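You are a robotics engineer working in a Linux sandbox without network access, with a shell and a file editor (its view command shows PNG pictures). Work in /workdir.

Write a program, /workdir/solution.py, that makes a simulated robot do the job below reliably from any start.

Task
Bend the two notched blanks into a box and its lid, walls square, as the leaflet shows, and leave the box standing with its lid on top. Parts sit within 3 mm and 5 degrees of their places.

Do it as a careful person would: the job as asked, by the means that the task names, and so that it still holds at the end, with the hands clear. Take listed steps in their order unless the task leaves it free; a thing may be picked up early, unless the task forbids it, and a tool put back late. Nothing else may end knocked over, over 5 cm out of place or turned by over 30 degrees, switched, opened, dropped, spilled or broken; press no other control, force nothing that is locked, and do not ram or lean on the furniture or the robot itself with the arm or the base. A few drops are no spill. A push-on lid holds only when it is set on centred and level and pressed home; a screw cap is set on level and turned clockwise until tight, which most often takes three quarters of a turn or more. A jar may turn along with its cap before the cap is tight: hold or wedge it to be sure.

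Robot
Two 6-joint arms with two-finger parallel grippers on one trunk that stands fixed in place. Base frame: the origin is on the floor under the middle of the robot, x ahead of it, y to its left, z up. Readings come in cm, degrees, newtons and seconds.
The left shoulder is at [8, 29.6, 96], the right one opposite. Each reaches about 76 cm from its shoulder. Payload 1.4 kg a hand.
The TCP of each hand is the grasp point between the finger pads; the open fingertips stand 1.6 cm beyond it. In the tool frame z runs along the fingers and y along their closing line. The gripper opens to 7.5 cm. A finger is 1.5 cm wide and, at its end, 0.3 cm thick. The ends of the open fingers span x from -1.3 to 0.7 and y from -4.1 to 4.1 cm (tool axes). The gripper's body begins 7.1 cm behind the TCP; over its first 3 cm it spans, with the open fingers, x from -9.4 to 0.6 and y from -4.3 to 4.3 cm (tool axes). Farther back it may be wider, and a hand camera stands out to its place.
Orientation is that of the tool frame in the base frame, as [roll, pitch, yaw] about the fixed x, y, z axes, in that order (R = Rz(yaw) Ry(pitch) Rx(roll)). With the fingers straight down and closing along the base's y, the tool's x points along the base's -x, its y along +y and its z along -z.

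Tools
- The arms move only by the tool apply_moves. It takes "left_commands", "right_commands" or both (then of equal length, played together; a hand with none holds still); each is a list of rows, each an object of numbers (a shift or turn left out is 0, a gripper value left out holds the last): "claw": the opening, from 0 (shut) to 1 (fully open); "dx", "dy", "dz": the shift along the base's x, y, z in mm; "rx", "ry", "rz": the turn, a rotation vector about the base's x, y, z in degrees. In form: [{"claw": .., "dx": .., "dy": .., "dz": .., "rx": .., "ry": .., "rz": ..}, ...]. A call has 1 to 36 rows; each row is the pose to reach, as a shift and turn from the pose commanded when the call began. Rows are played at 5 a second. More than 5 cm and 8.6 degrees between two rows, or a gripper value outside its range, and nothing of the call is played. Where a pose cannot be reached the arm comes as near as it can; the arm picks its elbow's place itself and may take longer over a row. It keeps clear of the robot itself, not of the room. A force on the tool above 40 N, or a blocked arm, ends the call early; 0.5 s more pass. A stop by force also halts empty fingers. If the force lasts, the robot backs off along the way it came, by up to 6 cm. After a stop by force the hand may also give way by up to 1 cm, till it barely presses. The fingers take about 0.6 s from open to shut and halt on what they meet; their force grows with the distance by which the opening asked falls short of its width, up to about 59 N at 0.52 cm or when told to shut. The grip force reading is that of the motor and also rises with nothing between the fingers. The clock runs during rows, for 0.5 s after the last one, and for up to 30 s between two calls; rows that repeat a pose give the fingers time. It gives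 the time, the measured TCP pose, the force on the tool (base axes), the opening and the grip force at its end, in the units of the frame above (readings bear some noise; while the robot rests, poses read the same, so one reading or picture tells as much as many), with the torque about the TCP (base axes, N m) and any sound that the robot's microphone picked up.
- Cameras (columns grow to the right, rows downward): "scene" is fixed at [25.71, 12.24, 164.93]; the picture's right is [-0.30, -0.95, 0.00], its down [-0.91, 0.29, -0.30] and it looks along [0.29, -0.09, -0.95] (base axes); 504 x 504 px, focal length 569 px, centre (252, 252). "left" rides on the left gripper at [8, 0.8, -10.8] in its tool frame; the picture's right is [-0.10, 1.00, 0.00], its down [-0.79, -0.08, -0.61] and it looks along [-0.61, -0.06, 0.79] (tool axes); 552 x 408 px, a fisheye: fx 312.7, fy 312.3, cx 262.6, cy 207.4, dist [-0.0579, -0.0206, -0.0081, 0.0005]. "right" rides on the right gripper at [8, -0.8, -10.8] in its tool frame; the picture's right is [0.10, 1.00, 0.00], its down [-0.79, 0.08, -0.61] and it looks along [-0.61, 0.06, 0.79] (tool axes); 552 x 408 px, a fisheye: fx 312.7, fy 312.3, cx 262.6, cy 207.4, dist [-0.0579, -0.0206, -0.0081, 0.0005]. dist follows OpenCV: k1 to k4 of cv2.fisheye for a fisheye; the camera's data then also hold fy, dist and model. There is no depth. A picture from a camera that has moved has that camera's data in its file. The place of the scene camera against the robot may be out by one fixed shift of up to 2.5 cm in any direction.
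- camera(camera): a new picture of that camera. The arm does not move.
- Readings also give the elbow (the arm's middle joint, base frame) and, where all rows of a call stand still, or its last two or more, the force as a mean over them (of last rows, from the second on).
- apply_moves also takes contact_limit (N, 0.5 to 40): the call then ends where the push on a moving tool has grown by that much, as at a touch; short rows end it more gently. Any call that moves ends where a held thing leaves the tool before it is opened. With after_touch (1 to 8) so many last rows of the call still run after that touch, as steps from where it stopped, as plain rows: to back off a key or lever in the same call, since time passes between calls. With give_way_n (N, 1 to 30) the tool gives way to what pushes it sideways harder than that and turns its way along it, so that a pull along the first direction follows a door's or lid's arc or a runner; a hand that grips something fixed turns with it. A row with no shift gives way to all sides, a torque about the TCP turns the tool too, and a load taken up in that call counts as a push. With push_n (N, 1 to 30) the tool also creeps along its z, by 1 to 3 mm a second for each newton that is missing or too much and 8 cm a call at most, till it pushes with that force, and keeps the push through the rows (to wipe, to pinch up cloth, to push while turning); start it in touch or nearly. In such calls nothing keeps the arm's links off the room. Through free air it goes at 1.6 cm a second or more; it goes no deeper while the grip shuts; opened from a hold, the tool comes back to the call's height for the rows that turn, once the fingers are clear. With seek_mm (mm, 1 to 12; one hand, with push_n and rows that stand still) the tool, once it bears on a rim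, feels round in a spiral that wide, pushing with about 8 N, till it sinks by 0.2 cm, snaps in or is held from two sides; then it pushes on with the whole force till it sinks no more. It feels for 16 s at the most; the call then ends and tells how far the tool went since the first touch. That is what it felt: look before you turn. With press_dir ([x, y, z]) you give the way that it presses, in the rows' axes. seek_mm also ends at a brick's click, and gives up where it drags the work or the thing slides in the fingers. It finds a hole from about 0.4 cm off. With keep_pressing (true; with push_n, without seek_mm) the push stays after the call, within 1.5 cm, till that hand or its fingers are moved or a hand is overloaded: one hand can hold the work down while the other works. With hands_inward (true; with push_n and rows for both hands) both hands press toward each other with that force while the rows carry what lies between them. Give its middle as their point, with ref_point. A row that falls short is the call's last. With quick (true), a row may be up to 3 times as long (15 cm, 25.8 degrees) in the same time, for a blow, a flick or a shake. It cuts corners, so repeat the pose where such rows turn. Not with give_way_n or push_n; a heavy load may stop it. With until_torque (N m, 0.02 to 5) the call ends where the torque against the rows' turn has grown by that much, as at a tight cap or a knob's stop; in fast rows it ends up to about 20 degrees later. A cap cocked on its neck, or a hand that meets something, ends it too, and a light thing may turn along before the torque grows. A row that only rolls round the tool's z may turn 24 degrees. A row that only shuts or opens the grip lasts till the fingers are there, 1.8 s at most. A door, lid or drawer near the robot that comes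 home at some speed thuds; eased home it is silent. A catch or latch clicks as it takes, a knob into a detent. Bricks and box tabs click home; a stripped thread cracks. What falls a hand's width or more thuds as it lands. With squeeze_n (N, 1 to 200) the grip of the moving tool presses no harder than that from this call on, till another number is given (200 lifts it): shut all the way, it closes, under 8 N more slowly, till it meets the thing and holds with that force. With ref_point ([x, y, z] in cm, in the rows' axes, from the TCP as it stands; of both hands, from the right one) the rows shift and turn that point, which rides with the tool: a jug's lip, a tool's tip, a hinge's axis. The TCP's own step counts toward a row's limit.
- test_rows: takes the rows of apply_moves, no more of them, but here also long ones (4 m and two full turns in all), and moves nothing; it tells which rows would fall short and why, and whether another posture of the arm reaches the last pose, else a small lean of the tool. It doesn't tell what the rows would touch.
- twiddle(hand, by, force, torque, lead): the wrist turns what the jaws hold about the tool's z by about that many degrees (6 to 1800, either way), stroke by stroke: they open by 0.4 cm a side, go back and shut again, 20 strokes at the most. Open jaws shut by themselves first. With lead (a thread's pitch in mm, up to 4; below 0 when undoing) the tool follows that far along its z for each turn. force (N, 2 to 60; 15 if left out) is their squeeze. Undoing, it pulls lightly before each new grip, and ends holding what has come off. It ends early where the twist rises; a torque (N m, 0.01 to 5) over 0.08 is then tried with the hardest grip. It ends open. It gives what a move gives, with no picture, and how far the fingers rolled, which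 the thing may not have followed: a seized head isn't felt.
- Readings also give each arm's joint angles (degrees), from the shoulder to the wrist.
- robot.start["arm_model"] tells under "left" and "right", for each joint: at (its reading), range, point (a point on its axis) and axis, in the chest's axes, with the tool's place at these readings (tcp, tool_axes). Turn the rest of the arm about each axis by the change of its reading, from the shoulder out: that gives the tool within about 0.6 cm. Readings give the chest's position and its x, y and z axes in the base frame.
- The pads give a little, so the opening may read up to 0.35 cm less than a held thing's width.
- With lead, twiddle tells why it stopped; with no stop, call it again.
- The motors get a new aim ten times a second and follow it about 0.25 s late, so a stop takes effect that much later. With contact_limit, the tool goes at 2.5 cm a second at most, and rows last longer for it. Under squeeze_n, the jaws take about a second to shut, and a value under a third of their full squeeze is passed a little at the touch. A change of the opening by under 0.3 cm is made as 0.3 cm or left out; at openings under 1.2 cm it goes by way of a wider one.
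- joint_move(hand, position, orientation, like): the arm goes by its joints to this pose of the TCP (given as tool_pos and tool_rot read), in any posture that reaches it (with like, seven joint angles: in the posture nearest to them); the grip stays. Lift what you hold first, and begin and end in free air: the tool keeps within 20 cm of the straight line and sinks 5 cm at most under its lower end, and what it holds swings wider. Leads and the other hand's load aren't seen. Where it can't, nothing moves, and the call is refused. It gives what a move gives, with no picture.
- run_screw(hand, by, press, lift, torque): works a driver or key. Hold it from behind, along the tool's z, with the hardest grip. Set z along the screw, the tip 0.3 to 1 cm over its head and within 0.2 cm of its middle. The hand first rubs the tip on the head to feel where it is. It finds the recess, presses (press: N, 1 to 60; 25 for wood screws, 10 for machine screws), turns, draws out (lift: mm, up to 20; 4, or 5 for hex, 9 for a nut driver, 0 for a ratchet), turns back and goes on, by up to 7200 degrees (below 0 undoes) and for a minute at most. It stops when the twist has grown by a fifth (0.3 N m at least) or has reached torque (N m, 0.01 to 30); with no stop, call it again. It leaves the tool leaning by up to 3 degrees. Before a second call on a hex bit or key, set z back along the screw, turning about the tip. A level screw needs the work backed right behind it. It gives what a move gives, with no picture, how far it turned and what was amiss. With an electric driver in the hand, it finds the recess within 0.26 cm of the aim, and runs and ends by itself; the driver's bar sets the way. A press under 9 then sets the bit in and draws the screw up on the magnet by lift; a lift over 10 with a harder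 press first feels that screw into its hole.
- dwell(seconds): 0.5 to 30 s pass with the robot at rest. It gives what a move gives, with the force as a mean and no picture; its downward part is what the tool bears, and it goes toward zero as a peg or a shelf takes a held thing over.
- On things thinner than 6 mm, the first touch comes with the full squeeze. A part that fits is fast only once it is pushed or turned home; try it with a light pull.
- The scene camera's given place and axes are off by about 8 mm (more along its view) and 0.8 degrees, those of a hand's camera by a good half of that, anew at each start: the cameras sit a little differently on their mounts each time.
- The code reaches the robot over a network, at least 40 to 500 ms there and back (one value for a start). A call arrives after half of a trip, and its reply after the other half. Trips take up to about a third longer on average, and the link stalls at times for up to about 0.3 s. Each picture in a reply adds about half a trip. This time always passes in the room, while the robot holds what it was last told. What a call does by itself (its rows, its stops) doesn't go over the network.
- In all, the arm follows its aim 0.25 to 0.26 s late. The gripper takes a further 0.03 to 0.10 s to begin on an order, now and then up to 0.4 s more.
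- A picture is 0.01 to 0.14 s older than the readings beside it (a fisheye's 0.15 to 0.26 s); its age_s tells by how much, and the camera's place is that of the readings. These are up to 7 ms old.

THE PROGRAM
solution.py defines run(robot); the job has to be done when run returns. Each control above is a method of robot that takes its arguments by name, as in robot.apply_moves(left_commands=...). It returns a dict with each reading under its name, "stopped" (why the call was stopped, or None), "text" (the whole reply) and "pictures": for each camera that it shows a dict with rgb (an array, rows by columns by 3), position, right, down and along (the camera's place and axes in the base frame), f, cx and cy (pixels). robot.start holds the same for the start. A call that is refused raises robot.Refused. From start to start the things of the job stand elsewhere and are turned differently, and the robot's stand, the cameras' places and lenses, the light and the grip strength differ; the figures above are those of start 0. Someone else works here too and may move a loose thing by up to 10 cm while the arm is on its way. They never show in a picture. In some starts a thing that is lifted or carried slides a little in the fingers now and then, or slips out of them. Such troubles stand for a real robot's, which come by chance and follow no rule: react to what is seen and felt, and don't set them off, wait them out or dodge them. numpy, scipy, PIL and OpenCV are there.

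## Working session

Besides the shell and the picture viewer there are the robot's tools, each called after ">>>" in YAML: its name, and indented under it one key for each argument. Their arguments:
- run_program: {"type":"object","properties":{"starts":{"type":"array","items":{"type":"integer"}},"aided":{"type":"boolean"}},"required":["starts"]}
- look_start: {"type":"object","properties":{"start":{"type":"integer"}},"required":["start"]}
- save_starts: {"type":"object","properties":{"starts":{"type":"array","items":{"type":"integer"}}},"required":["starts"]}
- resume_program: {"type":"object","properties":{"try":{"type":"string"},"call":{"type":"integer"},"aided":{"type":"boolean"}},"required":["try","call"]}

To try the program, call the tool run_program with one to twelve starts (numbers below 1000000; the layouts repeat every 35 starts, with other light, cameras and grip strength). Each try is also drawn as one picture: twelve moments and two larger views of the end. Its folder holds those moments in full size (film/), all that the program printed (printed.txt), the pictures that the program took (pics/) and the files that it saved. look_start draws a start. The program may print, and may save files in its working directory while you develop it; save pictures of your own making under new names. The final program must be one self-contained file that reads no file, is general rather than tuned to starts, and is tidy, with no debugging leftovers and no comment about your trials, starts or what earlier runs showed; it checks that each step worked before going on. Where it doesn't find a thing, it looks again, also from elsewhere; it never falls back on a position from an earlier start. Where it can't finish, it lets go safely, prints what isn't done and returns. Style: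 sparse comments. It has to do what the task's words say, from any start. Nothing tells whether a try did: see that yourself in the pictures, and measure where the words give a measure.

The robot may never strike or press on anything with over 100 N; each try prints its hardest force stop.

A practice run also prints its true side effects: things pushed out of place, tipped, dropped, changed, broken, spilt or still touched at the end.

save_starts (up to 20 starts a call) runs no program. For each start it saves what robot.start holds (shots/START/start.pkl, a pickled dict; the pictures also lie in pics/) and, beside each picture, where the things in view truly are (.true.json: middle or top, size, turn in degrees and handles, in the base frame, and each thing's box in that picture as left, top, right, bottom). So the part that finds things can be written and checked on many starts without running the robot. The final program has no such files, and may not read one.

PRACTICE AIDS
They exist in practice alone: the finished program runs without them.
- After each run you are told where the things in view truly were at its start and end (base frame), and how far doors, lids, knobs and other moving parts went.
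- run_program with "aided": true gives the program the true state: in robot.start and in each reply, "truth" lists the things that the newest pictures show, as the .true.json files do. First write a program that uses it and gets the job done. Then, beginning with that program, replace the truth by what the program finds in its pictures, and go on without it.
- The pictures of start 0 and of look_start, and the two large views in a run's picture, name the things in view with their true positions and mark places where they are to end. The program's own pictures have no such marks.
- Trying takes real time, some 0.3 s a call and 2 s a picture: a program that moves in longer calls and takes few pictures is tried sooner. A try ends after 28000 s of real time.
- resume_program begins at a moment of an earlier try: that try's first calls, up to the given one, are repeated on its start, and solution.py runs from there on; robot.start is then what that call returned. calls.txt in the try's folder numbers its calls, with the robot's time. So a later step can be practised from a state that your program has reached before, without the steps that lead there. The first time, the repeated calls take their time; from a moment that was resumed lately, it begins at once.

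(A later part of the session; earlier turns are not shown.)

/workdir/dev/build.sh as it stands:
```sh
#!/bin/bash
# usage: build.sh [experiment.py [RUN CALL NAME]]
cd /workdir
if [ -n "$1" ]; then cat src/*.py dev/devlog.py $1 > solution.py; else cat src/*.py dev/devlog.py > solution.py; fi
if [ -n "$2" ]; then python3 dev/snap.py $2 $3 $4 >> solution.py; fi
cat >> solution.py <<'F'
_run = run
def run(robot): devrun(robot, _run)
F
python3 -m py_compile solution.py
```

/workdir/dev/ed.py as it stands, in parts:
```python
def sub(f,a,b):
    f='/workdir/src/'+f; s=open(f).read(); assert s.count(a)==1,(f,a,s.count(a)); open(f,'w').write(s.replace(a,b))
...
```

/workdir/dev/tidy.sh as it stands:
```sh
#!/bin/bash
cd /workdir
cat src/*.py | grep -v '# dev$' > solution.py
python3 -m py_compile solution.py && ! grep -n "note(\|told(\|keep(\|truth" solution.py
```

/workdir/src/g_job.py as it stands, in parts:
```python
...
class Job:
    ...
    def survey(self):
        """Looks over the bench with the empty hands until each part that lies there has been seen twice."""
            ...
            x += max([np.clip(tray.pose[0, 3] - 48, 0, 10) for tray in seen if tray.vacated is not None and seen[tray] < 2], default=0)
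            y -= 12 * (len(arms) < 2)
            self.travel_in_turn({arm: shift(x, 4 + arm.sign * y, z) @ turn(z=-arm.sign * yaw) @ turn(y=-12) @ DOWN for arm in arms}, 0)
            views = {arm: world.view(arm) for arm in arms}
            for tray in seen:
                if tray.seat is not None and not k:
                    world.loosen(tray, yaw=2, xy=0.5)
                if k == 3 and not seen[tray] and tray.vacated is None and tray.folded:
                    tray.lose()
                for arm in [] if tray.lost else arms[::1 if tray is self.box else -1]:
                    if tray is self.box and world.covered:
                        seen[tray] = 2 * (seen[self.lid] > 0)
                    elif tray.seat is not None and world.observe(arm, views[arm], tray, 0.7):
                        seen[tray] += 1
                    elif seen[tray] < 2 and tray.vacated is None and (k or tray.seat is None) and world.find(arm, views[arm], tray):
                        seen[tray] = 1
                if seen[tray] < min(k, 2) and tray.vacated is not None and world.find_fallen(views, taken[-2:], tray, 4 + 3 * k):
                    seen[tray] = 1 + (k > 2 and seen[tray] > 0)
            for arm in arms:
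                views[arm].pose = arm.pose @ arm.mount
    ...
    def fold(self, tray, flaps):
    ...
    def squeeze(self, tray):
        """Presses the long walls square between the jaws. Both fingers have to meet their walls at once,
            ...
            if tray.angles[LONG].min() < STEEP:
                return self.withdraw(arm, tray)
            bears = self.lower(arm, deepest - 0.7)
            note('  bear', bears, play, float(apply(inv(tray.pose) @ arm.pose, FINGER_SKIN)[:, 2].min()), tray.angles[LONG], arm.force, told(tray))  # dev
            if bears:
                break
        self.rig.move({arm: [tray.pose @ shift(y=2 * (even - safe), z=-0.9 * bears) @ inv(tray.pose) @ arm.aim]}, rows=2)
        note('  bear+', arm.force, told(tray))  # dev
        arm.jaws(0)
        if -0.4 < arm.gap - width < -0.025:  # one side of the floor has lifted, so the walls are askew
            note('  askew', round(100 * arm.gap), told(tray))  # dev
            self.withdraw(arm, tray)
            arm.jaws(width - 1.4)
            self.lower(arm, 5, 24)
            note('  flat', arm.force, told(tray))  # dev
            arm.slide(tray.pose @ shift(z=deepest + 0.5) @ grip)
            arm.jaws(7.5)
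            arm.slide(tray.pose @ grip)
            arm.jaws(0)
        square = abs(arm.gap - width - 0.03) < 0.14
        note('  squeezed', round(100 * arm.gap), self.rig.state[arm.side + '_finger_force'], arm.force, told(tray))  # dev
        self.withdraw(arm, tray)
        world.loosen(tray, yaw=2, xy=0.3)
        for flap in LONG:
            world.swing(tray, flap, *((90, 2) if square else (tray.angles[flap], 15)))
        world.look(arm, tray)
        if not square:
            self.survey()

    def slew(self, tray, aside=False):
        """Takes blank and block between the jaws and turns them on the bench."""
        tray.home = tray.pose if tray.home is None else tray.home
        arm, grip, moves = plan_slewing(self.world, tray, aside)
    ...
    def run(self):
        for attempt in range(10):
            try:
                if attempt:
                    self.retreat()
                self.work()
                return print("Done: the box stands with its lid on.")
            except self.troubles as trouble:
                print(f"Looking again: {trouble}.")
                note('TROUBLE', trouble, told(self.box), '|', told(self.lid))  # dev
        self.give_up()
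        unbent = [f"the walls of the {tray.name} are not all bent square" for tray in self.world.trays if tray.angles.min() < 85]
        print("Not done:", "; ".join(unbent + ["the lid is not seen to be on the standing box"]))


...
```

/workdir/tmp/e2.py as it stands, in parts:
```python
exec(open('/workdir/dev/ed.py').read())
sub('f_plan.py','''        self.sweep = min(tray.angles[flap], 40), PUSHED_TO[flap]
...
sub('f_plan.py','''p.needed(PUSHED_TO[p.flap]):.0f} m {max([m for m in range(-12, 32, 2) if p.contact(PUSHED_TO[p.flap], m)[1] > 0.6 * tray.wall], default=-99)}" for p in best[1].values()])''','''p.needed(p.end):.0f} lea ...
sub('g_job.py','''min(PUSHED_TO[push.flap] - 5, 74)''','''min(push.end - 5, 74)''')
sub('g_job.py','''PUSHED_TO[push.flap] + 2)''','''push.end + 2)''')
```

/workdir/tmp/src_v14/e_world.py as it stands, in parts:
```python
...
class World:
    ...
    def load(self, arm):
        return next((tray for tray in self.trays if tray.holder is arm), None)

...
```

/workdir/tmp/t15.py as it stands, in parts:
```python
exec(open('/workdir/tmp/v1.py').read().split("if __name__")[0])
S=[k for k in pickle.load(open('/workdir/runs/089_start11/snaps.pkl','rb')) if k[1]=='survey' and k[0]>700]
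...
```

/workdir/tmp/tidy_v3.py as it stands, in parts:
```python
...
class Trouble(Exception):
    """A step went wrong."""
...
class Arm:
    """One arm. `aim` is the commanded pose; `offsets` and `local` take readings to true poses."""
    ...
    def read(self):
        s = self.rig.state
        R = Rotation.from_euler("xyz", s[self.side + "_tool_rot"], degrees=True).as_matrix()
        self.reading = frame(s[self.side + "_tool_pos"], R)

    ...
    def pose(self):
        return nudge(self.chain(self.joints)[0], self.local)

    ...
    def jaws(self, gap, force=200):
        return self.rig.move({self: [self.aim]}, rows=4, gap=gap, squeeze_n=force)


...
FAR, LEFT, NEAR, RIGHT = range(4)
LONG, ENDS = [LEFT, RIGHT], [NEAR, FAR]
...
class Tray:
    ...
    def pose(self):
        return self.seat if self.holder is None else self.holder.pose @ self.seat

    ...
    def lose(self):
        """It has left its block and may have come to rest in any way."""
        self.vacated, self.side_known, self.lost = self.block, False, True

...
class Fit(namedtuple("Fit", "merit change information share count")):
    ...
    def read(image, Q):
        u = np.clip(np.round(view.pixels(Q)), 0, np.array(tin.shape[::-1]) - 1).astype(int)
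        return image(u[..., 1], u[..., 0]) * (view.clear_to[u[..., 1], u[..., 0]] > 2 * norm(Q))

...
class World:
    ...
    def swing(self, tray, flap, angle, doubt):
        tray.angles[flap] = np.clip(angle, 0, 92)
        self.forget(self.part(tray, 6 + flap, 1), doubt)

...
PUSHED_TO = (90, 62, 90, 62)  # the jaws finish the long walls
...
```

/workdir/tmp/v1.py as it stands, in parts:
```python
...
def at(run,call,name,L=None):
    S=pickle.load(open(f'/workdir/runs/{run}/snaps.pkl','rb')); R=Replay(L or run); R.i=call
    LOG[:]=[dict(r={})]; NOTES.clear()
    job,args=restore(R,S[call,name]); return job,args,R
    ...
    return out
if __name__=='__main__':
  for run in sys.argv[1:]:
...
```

>>> run_program:
  starts: [27,28,29,30]

```text
start 27: the program ran to its end; ended at 1397 s after 759 calls; force stops 0; side effects: none; picture: runs/090_start27/film.png
truly, at the start (base frame, cm): 
truly, at the end (base frame, cm): narrow lid blank middle [49.6, -14.3, 79.7], turned -13.0 degrees; second end lid flap middle [42.6, -12.7, 78.6], turned to 90.0 degrees (shut 0.0, open 90.0); first long lid flap middle [48.9, -17.2, 78.6], turned to 90.4 degrees (shut 0.0, open 90.0); second end box flap middle [42.7, -12.8, 77.8], turned to 91.2 degrees (shut 0.0, open 90.0); second long box flap middle [48.9, -17.0, 77.8], turned to 91.0 degrees (shut 0.0, open 90.0); square steel offcut middle [46.6, -54.7, 76.2], turned 174.0 degrees; square steel offcut middle [46.3, -57.2, 76.1], turned 104.0 degrees; square steel offcut middle [49.7, -56.1, 76.2], turned 148.0 degrees; square steel offcut middle [52.9, -54.0, 76.3], turned 160.0 degrees; second long lid flap middle [50.3, -11.5, 78.6], turned to 90.6 degrees (shut 0.0, open 90.0); first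 long box flap middle [50.1, -11.8, 77.8], turned to 91.0 degrees (shut 0.0, open 90.0); box forming block middle [45.7, 9.5, 78.2], turned 11.0 degrees; square steel offcut middle [46.5, -60.4, 76.3], turned 118.0 degrees; square steel offcut middle [51.5, -58.5, 76.0], turned 111.0 degrees; square steel offcut middle [54.7, -55.8, 76.2], turned 137.0 degrees; small tapping hammer middle [53.6, -27.7, 76.9], turned -170.0 degrees
truly, parts that move: second long box flap turns from 0 (shut) to 90 (open) degrees: 0 at the start, 0 to 91.1 on the way, 91 at the end; first long box flap turns from 0 (shut) to 90 (open) degrees: 0 at the start, 0 to 91.1 on the way, 91 at the end; second long lid flap turns from 0 (shut) to 90 (open) degrees: 90 at the start, 89.7 to 90.6 on the way, 90.6 at the end; second end lid flap turns from 0 (shut) to 90 (open) degrees: -0 at the start, -0 to 90.1 on the way, 90 at the end; first end box flap turns from 0 (shut) to 90 (open) degrees: 0 at the start, 0 to 90.2 on the way, 89.9 at the end; first long lid flap turns from 0 (shut) to 90 (open) degrees: 88.8 at the start, 88.8 to 90.4 on the way, 90.4 at the end; second end box flap turns from 0 (shut) to 90 (open) degrees: 0 at the start, 0 to 91.6 on the way, 91.2 at the end; first end lid flap turns from 0 (shut) to 90 (open) degrees: 0 at the start, 0 to 89.8 on the way, 89.7 at the end
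Looking again: the right hand missed the lid.
Looking again: the right hand missed the lid.
Looking again: the right hand missed the lid.
Looking again: the right hand missed the lid.
Done: the box stands with its lid on.

start 28: the program ran to its end; ended at 1038 s after 617 calls; force stops 0; side effects: none; picture: runs/090_start28/film.png
truly, at the start (base frame, cm): 
truly, at the end (base frame, cm): narrow lid blank middle [35.9, 17.0, 79.7], turned 29.0 degrees; second long lid flap middle [34.4, 19.6, 78.6], turned to 90.7 degrees (shut 0.0, open 90.0); second long box flap middle [34.6, 19.2, 77.8], turned to 92.4 degrees (shut 0.0, open 90.0); first end lid flap middle [42.2, 20.6, 78.6], turned to 89.6 degrees (shut 0.0, open 90.0); small tapping hammer middle [38.6, -37.6, 76.9], turned -170.0 degrees; lid forming block middle [33.0, -17.0, 77.5], turned 16.0 degrees; lid middle [55.5, -42.2, 91.2], turned 92.0 degrees; second end lid flap middle [29.6, 13.5, 78.6], turned to 90.5 degrees (shut 0.0, open 90.0); first long lid flap middle [37.3, 14.5, 78.6], turned to 90.8 degrees (shut 0.0, open 90.0); first end box flap middle [29.8, 13.5, 77.8], turned to 90.5 degrees (shut 0.0, open 90.0); first long box flap middle [37.2, 14.6, 77.8], turned to 91.1 degrees (shut 0.0, open 90.0); square steel offcut middle [31.6, -64.7, 76.2], turned 174.0 degrees; square steel offcut middle [37.9, -64.0, 76.3], turned 160.0 degrees; square steel offcut middle [34.8, -66.1, 76.2], turned 148.0 degrees; square steel offcut middle [31.3, -67.2, 76.1], turned 104.0 degrees; square steel offcut middle [39.7, -65.8, 76.2], turned 137.0 degrees
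truly, parts that move: second long lid flap turns from 0 (shut) to 90 (open) degrees: 0 at the start, 0 to 90.9 on the way, 90.7 at the end; first long lid flap turns from 0 (shut) to 90 (open) degrees: 0 at the start, 0 to 90.8 on the way, 90.8 at the end; first end lid flap turns from 0 (shut) to 90 (open) degrees: 0 at the start, 0 to 90.1 on the way, 89.6 at the end; second end box flap turns from 0 (shut) to 90 (open) degrees: 90.8 at the start, 90.7 to 90.8 on the way, 90.7 at the end; second end lid flap turns from 0 (shut) to 90 (open) degrees: 0 at the start, 0 to 90.5 on the way, 90.5 at the end; first long box flap turns from 0 (shut) to 90 (open) degrees: 90 at the start, 90 to 91.1 on the way, 91.1 at the end; second long box flap turns from 0 (shut) to 90 (open) degrees: 91.5 at the start, 91.5 to 92.4 on the way, 92.4 at the end; first end box flap turns from 0 (shut) to 90 (open) degrees: 90.5 at the start, 90.5 to 90.5 on the way, 90.5 at the end
Done: the box stands with its lid on.

start 29: the program ran to its end; ended at 1388 s after 660 calls; force stops 0; side effects: none; picture: runs/090_start29/film.png
truly, at the start (base frame, cm): 
truly, at the end (base frame, cm): narrow lid blank middle [35.6, -10.7, 79.7], turned 106.0 degrees; second end lid flap middle [37.6, -17.7, 78.6], turned to 87.9 degrees (shut 0.0, open 90.0); first end box flap middle [37.4, -17.5, 77.8], turned to 89.8 degrees (shut 0.0, open 90.0); square steel offcut middle [36.6, -54.7, 76.2], turned 174.0 degrees; second long lid flap middle [32.8, -11.5, 78.6], turned to 91.1 degrees (shut 0.0, open 90.0); square steel offcut middle [42.9, -54.0, 76.3], turned 160.0 degrees; small tapping hammer middle [43.6, -27.7, 76.9], turned -170.0 degrees; square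 steel offcut middle [36.3, -57.2, 76.1], turned 104.0 degrees; second long box flap middle [32.9, -11.5, 77.8], turned to 91.0 degrees (shut 0.0, open 90.0); square steel offcut middle [39.7, -56.1, 76.2], turned 148.0 degrees; square steel offcut middle [44.7, -55.8, 76.2], turned 137.0 degrees; first long lid flap middle [38.4, -9.9, 78.6], turned to 90.2 degrees (shut 0.0, open 90.0); square steel offcut middle [36.5, -60.4, 76.3], turned 118.0 degrees; square steel offcut middle [41.5, -58.5, 76.0], turned 111.0 degrees; box forming block middle [39.2, 9.7, 78.2], turned -39.0 degrees; square steel offcut middle [42.7, -61.7, 76.3], turned 178.0 degrees
truly, parts that move: first long lid flap turns from 0 (shut) to 90 (open) degrees: 0 at the start, 0 to 90.2 on the way, 90.2 at the end; second long lid flap turns from 0 (shut) to 90 (open) degrees: 0 at the start, 0 to 91.1 on the way, 91.1 at the end; first end box flap turns from 0 (shut) to 90 (open) degrees: 89.8 at the start, 89.8 to 89.8 on the way, 89.8 at the end; second end lid flap turns from 0 (shut) to 90 (open) degrees: 0 at the start, 0 to 87.9 on the way, 87.9 at the end; first end lid flap turns from 0 (shut) to 90 (open) degrees: 0 at the start, 0 to 89.9 on the way, 89.9 at the end; first long box flap turns from 0 (shut) to 90 (open) degrees: 90.8 at the start, 90.6 to 91.1 on the way, 91 at the end; second long box flap turns from 0 (shut) to 90 (open) degrees: 91 at the start, 90.8 to 91.1 on the way, 91 at the end; second end box flap turns from 0 (shut) to 90 (open) degrees: 91.4 at the start, 91.4 to 91.4 on the way, 91.4 at the end
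Done: the box stands with its lid on.

start 30: the program ran to its end; ended at 980 s after 615 calls; force stops 0; side effects: none; picture: runs/090_start30/film.png
truly, at the start (base frame, cm): 
truly, at the end (base frame, cm): narrow lid blank middle [43.2, 16.6, 79.7], turned 43.0 degrees; second long lid flap middle [41.2, 18.7, 78.6], turned to 90.7 degrees (shut 0.0, open 90.0); first long box flap middle [41.4, 18.4, 77.8], turned to 91.0 degrees (shut 0.0, open 90.0); second end lid flap middle [37.9, 11.7, 78.6], turned to 90.0 degrees (shut 0.0, open 90.0); first long lid flap middle [45.2, 14.4, 78.6], turned to 90.0 degrees (shut 0.0, open 90.0); second end box flap middle [38.0, 11.7, 77.8], turned to 90.0 degrees (shut 0.0, open 90.0); second long box flap middle [45.0, 14.4, 77.8], turned to 91.0 degrees (shut 0.0, open 90.0); lid forming block middle [43.1, -14.6, 77.5], turned 23.0 degrees; square steel offcut middle [41.6, -59.7, 76.2], turned 174.0 degrees; small tapping hammer middle [48.6, -32.6, 76.9], turned -170.0 degrees; square steel offcut middle [41.3, -62.2, 76.1], turned 104.0 degrees; square steel offcut middle [44.8, -61.1, 76.2], turned 148.0 degrees; square steel offcut middle [47.9, -59.0, 76.3], turned 160.0 degrees; square steel offcut middle [41.5, -65.4, 76.3], turned 118.0 degrees; square steel offcut middle [49.7, -60.8, 76.2], turned 137.0 degrees; square steel offcut middle [46.5, -63.5, 76.0], turned 111.0 degrees
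truly, parts that move: second long box flap turns from 0 (shut) to 90 (open) degrees: 0.1 at the start, 0.1 to 91.1 on the way, 91 at the end; first long box flap turns from 0 (shut) to 90 (open) degrees: 0.1 at the start, 0.1 to 91.1 on the way, 91 at the end; first end lid flap turns from 0 (shut) to 90 (open) degrees: 0 at the start, 0 to 90.1 on the way, 90 at the end; second long lid flap turns from 0 (shut) to 90 (open) degrees: 0 at the start, 0 to 90.7 on the way, 90.7 at the end; second end box flap turns from 0 (shut) to 90 (open) degrees: 0 at the start, 0 to 90.2 on the way, 90 at the end; first end box flap turns from 0 (shut) to 90 (open) degrees: 0 at the start, 0 to 91.5 on the way, 91.1 at the end; first long lid flap turns from 0 (shut) to 90 (open) degrees: 0 at the start, 0 to 90 on the way, 90 at the end; second end lid flap turns from 0 (shut) to 90 (open) degrees: 0 at the start, 0 to 90.1 on the way, 90 at the end
Done: the box stands with its lid on.
```

View /workdir/runs/090_start27/film.png

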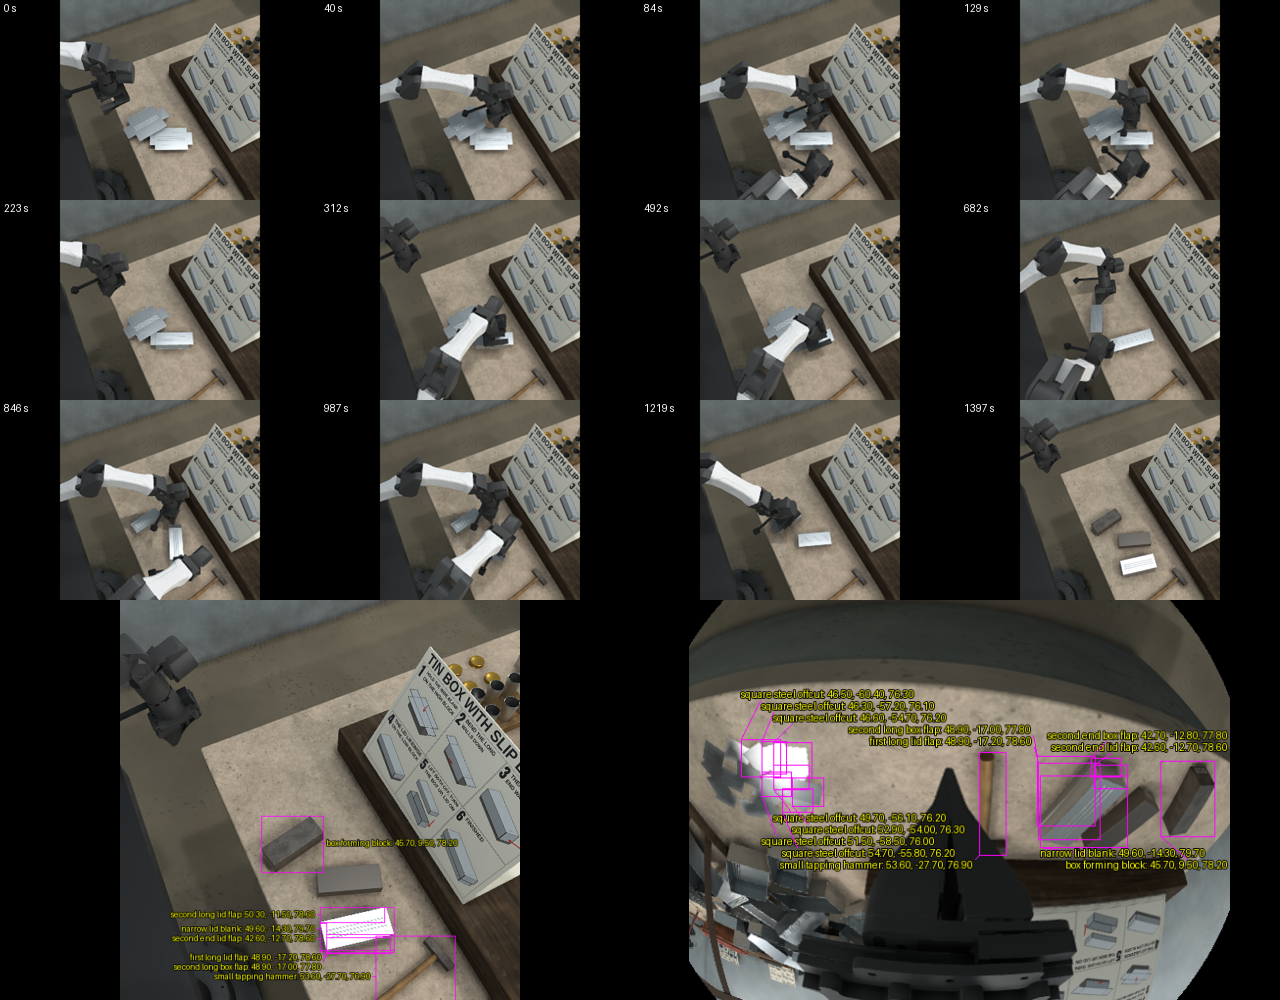

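```bash
cd /workdir; python3 - <<'F'
L=[l.split() for l in open('runs/090_start27/calls.txt') if l[0].isdigit()]
s=''; p=0
for l in L[:300]:
    t=float(l[1]); s+=(f' [{l[0]}]' if int(l[0])%10==0 else '')+(' c' if l[3]=='camera' else f' {t-p:.1f}'); p=t
print(s)
F
ls runs/090_start27/pics | wc -l; ls runs/090_start27/pics | head -5
```

```text
 2.4 c c 2.7 c c 2.9 c 2.1 [10] c 1.9 3.0 c c 4.4 2.6 c c 6.8 [20] 3.7 5.1 5.6 c c 1.8 1.5 c c 1.5 [30] 1.3 1.4 1.3 1.5 1.3 1.3 1.3 1.7 2.2 c [40] c 2.0 c c 2.0 c c 1.9 c c [50] 2.0 c c 2.0 c c 2.0 c c 2.0 [60] c c 4.5 7.7 6.0 6.1 6.4 c c 1.9 [70] 1.3 1.8 1.3 1.3 1.3 1.7 2.3 c c 1.9 [80] c c 2.0 c c 4.3 6.4 7.5 3.0 3.5 [90] c c 3.3 2.5 c c 6.3 3.8 4.9 4.9 [100] c c 1.8 1.3 1.3 1.3 1.6 1.3 1.3 1.3 [110] 1.7 2.1 c c 2.0 c c 4.4 5.2 5.7 [120] 3.0 3.5 c c 3.2 2.6 c c 3.6 4.0 [130] c 1.5 1.3 1.9 1.4 1.3 1.3 1.3 1.3 1.5 [140] 2.3 2.1 2.0 c 2.4 c 1.5 1.4 1.3 1.3 [150] 1.9 1.3 2.2 2.9 1.9 1.9 5.0 3.0 3.5 c [160] c 3.1 2.5 c c 4.4 3.9 c 1.7 1.3 [170] 1.4 1.3 1.9 1.3 2.1 3.0 1.9 1.9 5.2 2.9 [180] 3.6 c c 3.0 2.6 c c 4.3 3.9 c [190] 1.7 1.3 1.4 1.9 1.3 2.1 3.0 1.9 2.0 5.1 [200] 3.0 3.5 c c 3.1 2.5 c c 4.4 3.9 [210] c 1.8 1.3 1.3 1.3 2.2 1.3 2.1 2.9 1.9 [220] 2.0 5.1 3.0 3.5 c c 3.1 2.5 c c [230] 3.7 3.9 c 1.7 1.3 1.3 1.3 1.9 1.4 1.3 [240] 1.3 1.3 1.3 1.3 1.6 2.5 2.9 1.9 c 2.7 [250] c 1.5 1.3 1.4 1.3 1.9 1.3 2.7 1.7 1.4 [260] 1.3 2.9 1.3 1.3 1.3 2.1 1.9 c 7.9 4.1 [270] 4.8 c c 1.7 1.3 1.4 1.3 1.5 1.3 1.7 [280] 2.1 c c 1.9 c c 2.0 c c 1.9 [290] c c 2.0 c c 2.0 c c 2.0 c [300] c
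406
000_left.json
000_left.png
000_right.json
000_right.png
000_scene.json
```

```bash
cd /workdir; cat > solution.py <<'F'
def run(robot):
    s=robot.start
    print(s['right_finger_gap'],s['right_finger_force'],s['right_force'],s['right_tool_pos'],s['right_tool_rot'])
    r=robot.camera(camera='right')
    for t in r.get('truth',[]):
        if 'lid' in t['name']: print(t['name'],t.get('centre'),t.get('now'),t.get('yaw'),t.get('tilt'))
F
grep -h "grasp" runs/0[78]*/notes.txt | awk '{print $3, int($4/5)*5}' | sort | uniq -c | awk '{printf "%s@%s:%s ", $2,$3,$1}'; echo; grep -h "squeezed" runs/0[78]*/notes.txt | awk '{print $3}' | sort | uniq -c | awk '{printf "%s:%s ", $2,$1}'
```

```text
530@10:1 530@5:1 532@10:3 534@10:2 536@10:3 538@10:2 538@25:1 539@10:2 539@20:2 540@10:4 540@20:3 540@25:1 541@10:1 541@25:3 542@10:2 542@20:16 543@15:1 543@20:6 544@20:9 544@25:1 547@20:1 584@20:1 585@20:1 585@25:1 586@25:2 588@20:4 588@25:3 589@20:6 589@25:4 590@20:2 592@10:1 592@20:6 592@25:3 593@20:3 594@20:3 
534:1 536:1 537:1 538:2 539:1 540:1 542:5 543:2 580:1 581:1 582:1 583:2 584:1 588:2 589:4 590:2 
```

>>> resume_program:
  try: "090_start27"
  call: 153
  aided: true

```text
start 27: the program ran to its end; ended at 278 s after 1 calls; force stops 0; side effects: none; picture: runs/091_start27/film.png
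truly, at the start (base frame, cm): 
truly, at the end (base frame, cm): 
7.5 0.0 [0.0, -0.7, 1.7] [51.96, -2.5, 79.88] [178.5, 24.3, 153.9]
```

```bash
cd /workdir; cp tmp/tidy_v3.py solution.py
```

```text
(no output)
```

```bash
cd /workdir; cat > solution.py <<'F'
def run(robot):
    s=robot.start
    print(s['right_finger_gap'],s['right_finger_force'],s['right_force'],s['right_tool_pos'],s['right_tool_rot'])
    r=robot.dwell(seconds=1.0); print(r['right_finger_gap'],r['right_finger_force'])
    r=robot.camera(camera='scene')
    for t in r.get('truth',[]):
        if 'lid' in t['name']: print(t['name'],t.get('centre'),t.get('now'),t.get('yaw'),t.get('tilt'))
F
sed -n 150,156p runs/090_start27/calls.txt
```

```text
150 270.9 s apply_moves
151 272.2 s apply_moves
152 274.4 s apply_moves
153 277.3 s apply_moves
154 279.2 s apply_moves
155 281.1 s apply_moves
156 286.1 s apply_moves
```

>>> resume_program:
  try: "090_start27"
  call: 152
  aided: true

```text
start 27: the program ran to its end; ended at 276 s after 2 calls; force stops 0; side effects: tin lid long a is still touched; tin lid long b is still touched; picture: runs/092_start27/film.png
truly, at the start (base frame, cm): 
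truly, at the end (base frame, cm): 
7.38 20.9 [-1.4, -1.1, 11.5] [51.91, -2.42, 79.31] [178.6, 24.0, 154.0]
7.38 20.5
```

```bash
cd /workdir; cp tmp/tidy_v3.py solution.py
```

```text
(no output)
```

```bash
cd /workdir; cat > solution.py <<'F'
def run(robot):
    s=robot.start
    def p(s): print(s['right_finger_gap'],s['right_finger_force'],s['right_force'],s['right_tool_pos'],s['right_tool_rot'])
    p(s)
    r=robot.camera(camera='right')
    p(robot.apply_moves(right_commands=[{'claw':1}]*4))
    robot.apply_moves(right_commands=[{'dz':30},{'dz':60},{'dz':90},{'dz':90}])
    r=robot.camera(camera='right')
    for t in r.get('truth',[]):
        if 'lid' in t['name']: print(t['name'],t.get('centre'),t.get('now'),t.get('yaw'),t.get('tilt'))
F
grep -h -B3 "squeezed 5[89]" runs/089*/notes.txt runs/083*/notes.txt runs/079*/notes.txt | grep "bear\|squeezed" | cut -c1-130
```

```text
[340]   bear+ [ 1.68  1.28 19.71] [0.0 66.2 0.0 69.0] [42.3 -14.6 79.0] 26.0 180 [42.4 -14.6 77.5]
[358]   squeezed 582 55.20 [0.67 0.4  1.47] [0.0 91.3 0.0 90.8] [42.3 -14.6 79.1] 26.0 180 [42.4 -14.6 77.5]
[316]   bear True 1.65 -1.60 [59.23 66.38] [1.4  1.05 6.07] [-0.0 60.2 0.0 67.1] [38.8 -2.0 79.0] 8.0 180 [39.0 -2.0 77.5]
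[317]   bear+ [ 0.39 -0.79 16.18] [-0.0 60.2 0.0 67.2] [38.8 -2.0 79.0] 8.0 180 [39.0 -2.0 77.5]
[318]   squeezed 589 49.10 [ 0.35  0.28 14.89] [-0.0 89.4 0.0 89.3] [38.8 -2.0 79.0] 8.0 180 [39.0 -2.0 77.5]
[250]   bear+ [ 1.75  0.55 17.15] [0.0 62.8 0.0 64.1] [45.0 -1.5 79.0] -3.0 180 -
[270]   squeezed 580 50.90 [0.69 0.14 1.81] [0.0 90.5 0.0 91.9] [45.0 -1.6 79.0] -3.0 180 -
[97]   bear True 1.65 -1.56 [65.72 59.08] [ 0.96 -0.88  6.44] [0.0 66.2 0.0 60.4] [45.2 4.3 79.0] -36.0 180 [45.2 4.4 77.5]
[98]   bear+ [-0.42 -0.17 16.24] [0.0 66.2 0.0 60.4] [45.2 4.3 79.0] -36.0 180 [45.2 4.4 77.5]
[99]   squeezed 589 51.80 [-2.13  0.93 15.04] [0.0 88.7 0.0 89.7] [45.2 4.3 79.0] -36.0 180 [45.2 4.4 77.5]
```

>>> resume_program:
  try: "090_start27"
  call: 140
  aided: true

```text
start 27: the program ran to its end; ended at 261 s after 4 calls; force stops 0; side effects: none; picture: runs/093_start27/film.png
truly, at the start (base frame, cm): 
truly, at the end (base frame, cm): 
5.95 49.7 [-5.5, -2.2, 22.9] [53.07, -3.2, 80.21] [178.6, 25.1, 153.9]
7.5 3.3 [-1.7, 0.5, 9.8] [53.17, -3.13, 79.29] [178.1, 25.1, 153.3]
```

```bash
cd /workdir; cp tmp/tidy_v3.py solution.py; ls runs/093_start27/pics | tail -6
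```

```text
172_right.json
172_right.png
175_right.json
175_right.png
```

```bash
cd /workdir; ls runs/093_start27/pics; python3 - <<'F'
import cv2,glob,numpy as np
fs=sorted(glob.glob('runs/093_start27/pics/*_right.png'))[-2:]
cv2.imwrite('tmp/m.png',np.hstack([cv2.resize((255*(cv2.imread(f)/255.)**.75).astype('u1'),None,fx=1.3,fy=1.3) for f in fs]))
F
cat > tmp/t16.py <<'F'
import pickle,glob,re,numpy as np
for run in sorted(glob.glob('runs/0[5-8]*/notes.txt')):
    N=[l for l in open(run) if 'squeezed' in l]
    if not N: continue
    L=pickle.load(open(run.replace('notes.txt','log.pkl'),'rb'))
    for l in N:
        c=int(l[1:l.index(']')]); side=[k for k in L[c]['kw'] if 'commands' in k][0].split('_')[0]
        z=[L[i]['r'][side+'_tool_pos'][2] for i in (c-1,c,c+1)]
        print(run[5:17],l.split()[2],'rise',round(z[1]-z[0],2),'back',round(z[2]-z[1],2),'Fz',L[c]['r'][side+'_force'][2],re.findall(r'\[[^\]]*\]',l)[2:3])
F
python3 tmp/t16.py | tail -42
```

```text
172_right.json
172_right.png
175_right.json
175_right.png
050_start12/ 540 rise -0.22 back -0.66 Fz 13.4 []
050_start12/ 590 rise -0.14 back -1.01 Fz 17.0 ['[0.0 88.5 -0.1 88.7]']
050_start17/ 534 rise -0.01 back 0.0 Fz 1.2 ['[0.0 91.1 0.0 91.0]']
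050_start17/ 585 rise -0.01 back 0.05 Fz 5.2 ['[0.0 91.4 -0.1 88.4]']
050_start5/n 543 rise -0.1 back -0.56 Fz 13.3 []
050_start5/n 589 rise -0.13 back 0.31 Fz 11.5 ['[0.0 89.7 -0.0 88.1]']
053_start12/ 590 rise -0.15 back -0.71 Fz 12.9 ['[0.0 88.3 -0.0 88.5]']
054_start17/ 589 rise -0.15 back 0.21 Fz 23.5 ['[0.0 88.5 0.0 89.0]']
073_start0/n 540 rise -0.2 back 0.22 Fz 13.2 []
073_start0/n 589 rise -0.18 back -0.94 Fz 14.8 ['[0.0 87.8 0.0 90.2]']
073_start12/ 542 rise -0.25 back -0.92 Fz 14.5 []
073_start12/ 590 rise -0.2 back -0.84 Fz 15.9 ['[0.0 87.8 0.0 89.0]']
073_start7/n 542 rise -0.22 back -0.81 Fz 17.7 []
073_start7/n 588 rise -0.17 back -0.76 Fz 13.0 ['[0.0 89.2 -0.0 89.7]']
076_start12/ 536 rise -0.05 back -0.13 Fz 3.5 []
076_start12/ 590 rise -0.17 back -0.67 Fz 14.1 ['[0.0 89.0 0.0 89.2]']
076_start2/n 543 rise -0.23 back -0.57 Fz 15.3 ['[0.0 90.7 0.0 89.1]']
076_start2/n 581 rise -0.05 back -0.05 Fz 2.9 ['[0.0 85.8 -0.0 94.6]']
076_start7/n 542 rise -0.2 back -0.86 Fz 14.2 []
076_start7/n 588 rise -0.05 back -0.83 Fz 13.9 ['[0.0 89.3 -0.0 89.4]']
077_start11/ 538 rise -0.21 back 0.27 Fz 15.7 ['[0.0 89.9 0.0 91.5]']
077_start13/ 534 rise -0.25 back 0.24 Fz 16.4 ['[0.0 91.0 0.0 90.9]']
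077_start15/ 537 rise -0.22 back -0.78 Fz 19.1 []
077_start15/ 589 rise -0.16 back -0.74 Fz 12.8 ['[0.0 89.0 -0.0 88.5]']
077_start15/ 583 rise 0.03 back 0.01 Fz -1.4 ['[89.8 92.3 63.2 89.3]']
077_start15/ 583 rise -0.04 back -0.02 Fz 0.8 ['[89.8 92.3 63.7 89.4]']
077_start16/ 539 rise -0.22 back -0.88 Fz 16.4 []
077_start16/ 584 rise -0.18 back -0.79 Fz 19.4 ['[0.0 90.1 0.0 89.9]']
079_start13/ 589 rise -0.21 back 0.34 Fz 14.1 ['[0.0 88.7 0.0 89.7]']
079_start13/ 538 rise -0.23 back 0.21 Fz 14.6 ['[-0.0 91.0 0.0 90.4]']
083_start23/ 542 rise -0.24 back 0.33 Fz 14.5 []
083_start23/ 580 rise -0.05 back 0.01 Fz 2.4 ['[0.0 90.5 0.0 91.9]']
089_start11/ 543 rise -0.19 back 0.33 Fz 14.8 ['[0.0 89.0 0.0 89.6]']
089_start11/ 582 rise 0.0 back -0.01 Fz 2.2 ['[0.0 91.3 0.0 90.8]']
089_start24/ 542 rise -0.22 back -0.68 Fz 16.2 []
089_start24/ 589 rise -0.14 back -0.71 Fz 15.3 ['[-0.0 89.4 0.0 89.3]']
```

View /workdir/tmp/m.png

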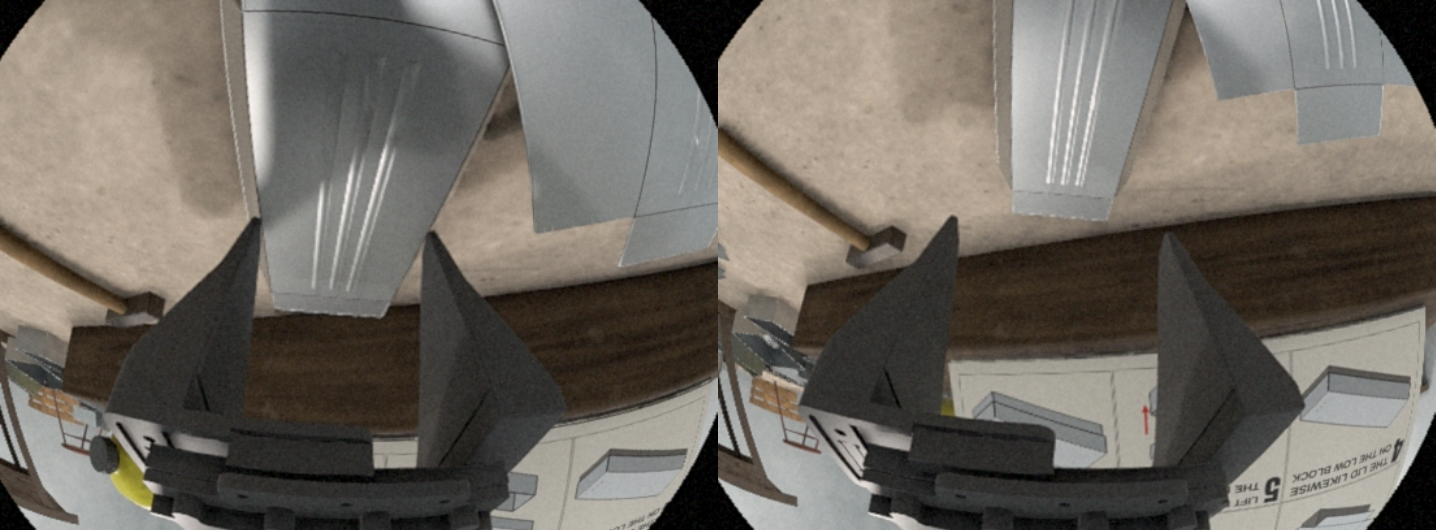

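```bash
cd /workdir; python3 - <<'F'
exec(open('/workdir/dev/ed.py').read())
sub('g_job.py','''        arm.jaws(0)
        if -0.4 < arm.gap - width < -0.025:''','''        height = arm.pose[2, 3]
        arm.jaws(0)
        rode_up = arm.pose[2, 3] > height + 0.3  # the fingertips have slid up the walls to the hinges
        if -0.4 < arm.gap - width < -0.025 and not rode_up:''')
sub('g_job.py',"        square = abs(arm.gap - width - 0.03) < 0.14\n","        square = abs(arm.gap - width - 0.03) < 0.14 and not rode_up\n")
sub('g_job.py','''        if not square:
            self.survey()

''','''        if not square:
            self.survey()
        if rode_up and tray.angles[LONG].min() < PUSHED_TO[LEFT]:
            self.fold(tray, LONG)

''')
sub('g_job.py','''                tray.lose()
            raise Trouble(f"the {arm.side} hand missed''','''                tray.lose()
            for flap in LONG if excess > 0 and not tray.formed else ():  # the walls may still slant
                self.world.swing(tray, flap, 70, 15)
            raise Trouble(f"the {arm.side} hand missed''')
sub('g_job.py',"for attempt in range(10):","for attempt in range(12):")
F
dev/build.sh; cat > tmp/t17.py <<'F'
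import pickle,glob
exec(open('/workdir/tmp/v1.py').read().split("if __name__")[0])
for run in ('089_start11','089_start24','083_start23'):
    L=load(run)
    for c,n in pickle.load(open(f'/workdir/runs/{run}/snaps.pkl','rb')):
        if n=='squeeze':
            job,a,R=at(run,c,n,L); zs=[]; J=Arm.jaws
            def j(s,gap,force=200):
                z=s.pose[2,3]; r=J(s,gap,force)
                if gap==0: zs.append(round(float(s.pose[2,3]-z),2))
                return r
            Arm.jaws=j
            try: job.squeeze(*a)
            except BaseException as e: zs.append(repr(e)[:40])
            Arm.jaws=J; print(run,c,a[0].name,zs,a[0].angles.round())
F
python3 tmp/t17.py; cp -r src tmp/src_v15; dev/tidy.sh; cp solution.py tmp/tidy_v4.py; diff tmp/tidy_v3.py solution.py
```

```text
089_start11 100 box [-0.22] [-0. 90. -0. 90.]
089_start11 322 lid [-0.29, 0.0] [-0. 90. -0. 90.]
089_start24 55 box [-0.26] [-0. 90. -0. 90.]
089_start24 301 lid [-0.17] [-0. 90. -0. 90.]
083_start23 57 box [-0.28] [-0. 90. -0. 90.]
083_start23 232 lid [-0.95, -0.06] [ 0. 90. -0. 90.]
1853a1854
>         height = arm.pose[2, 3]
1855c1856,1857
<         if -0.4 < arm.gap - width < -0.025:  # one side of the floor has lifted, so the walls are askew
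---
>         rode_up = arm.pose[2, 3] > height + 0.3  # the fingertips have slid up the walls to the hinges
>         if -0.4 < arm.gap - width < -0.025 and not rode_up:  # one side of the floor has lifted, so the walls are askew
1863c1865
<         square = abs(arm.gap - width - 0.03) < 0.14
---
>         square = abs(arm.gap - width - 0.03) < 0.14 and not rode_up
1870a1873,1874
>         if rode_up and tray.angles[LONG].min() < PUSHED_TO[LEFT]:
>             self.fold(tray, LONG)
1951a1956,1957
>             for flap in LONG if excess > 0 and not tray.formed else ():  # the walls may still slant
>                 self.world.swing(tray, flap, 70, 15)
2243c2249
<         for attempt in range(10):
---
>         for attempt in range(12):
```

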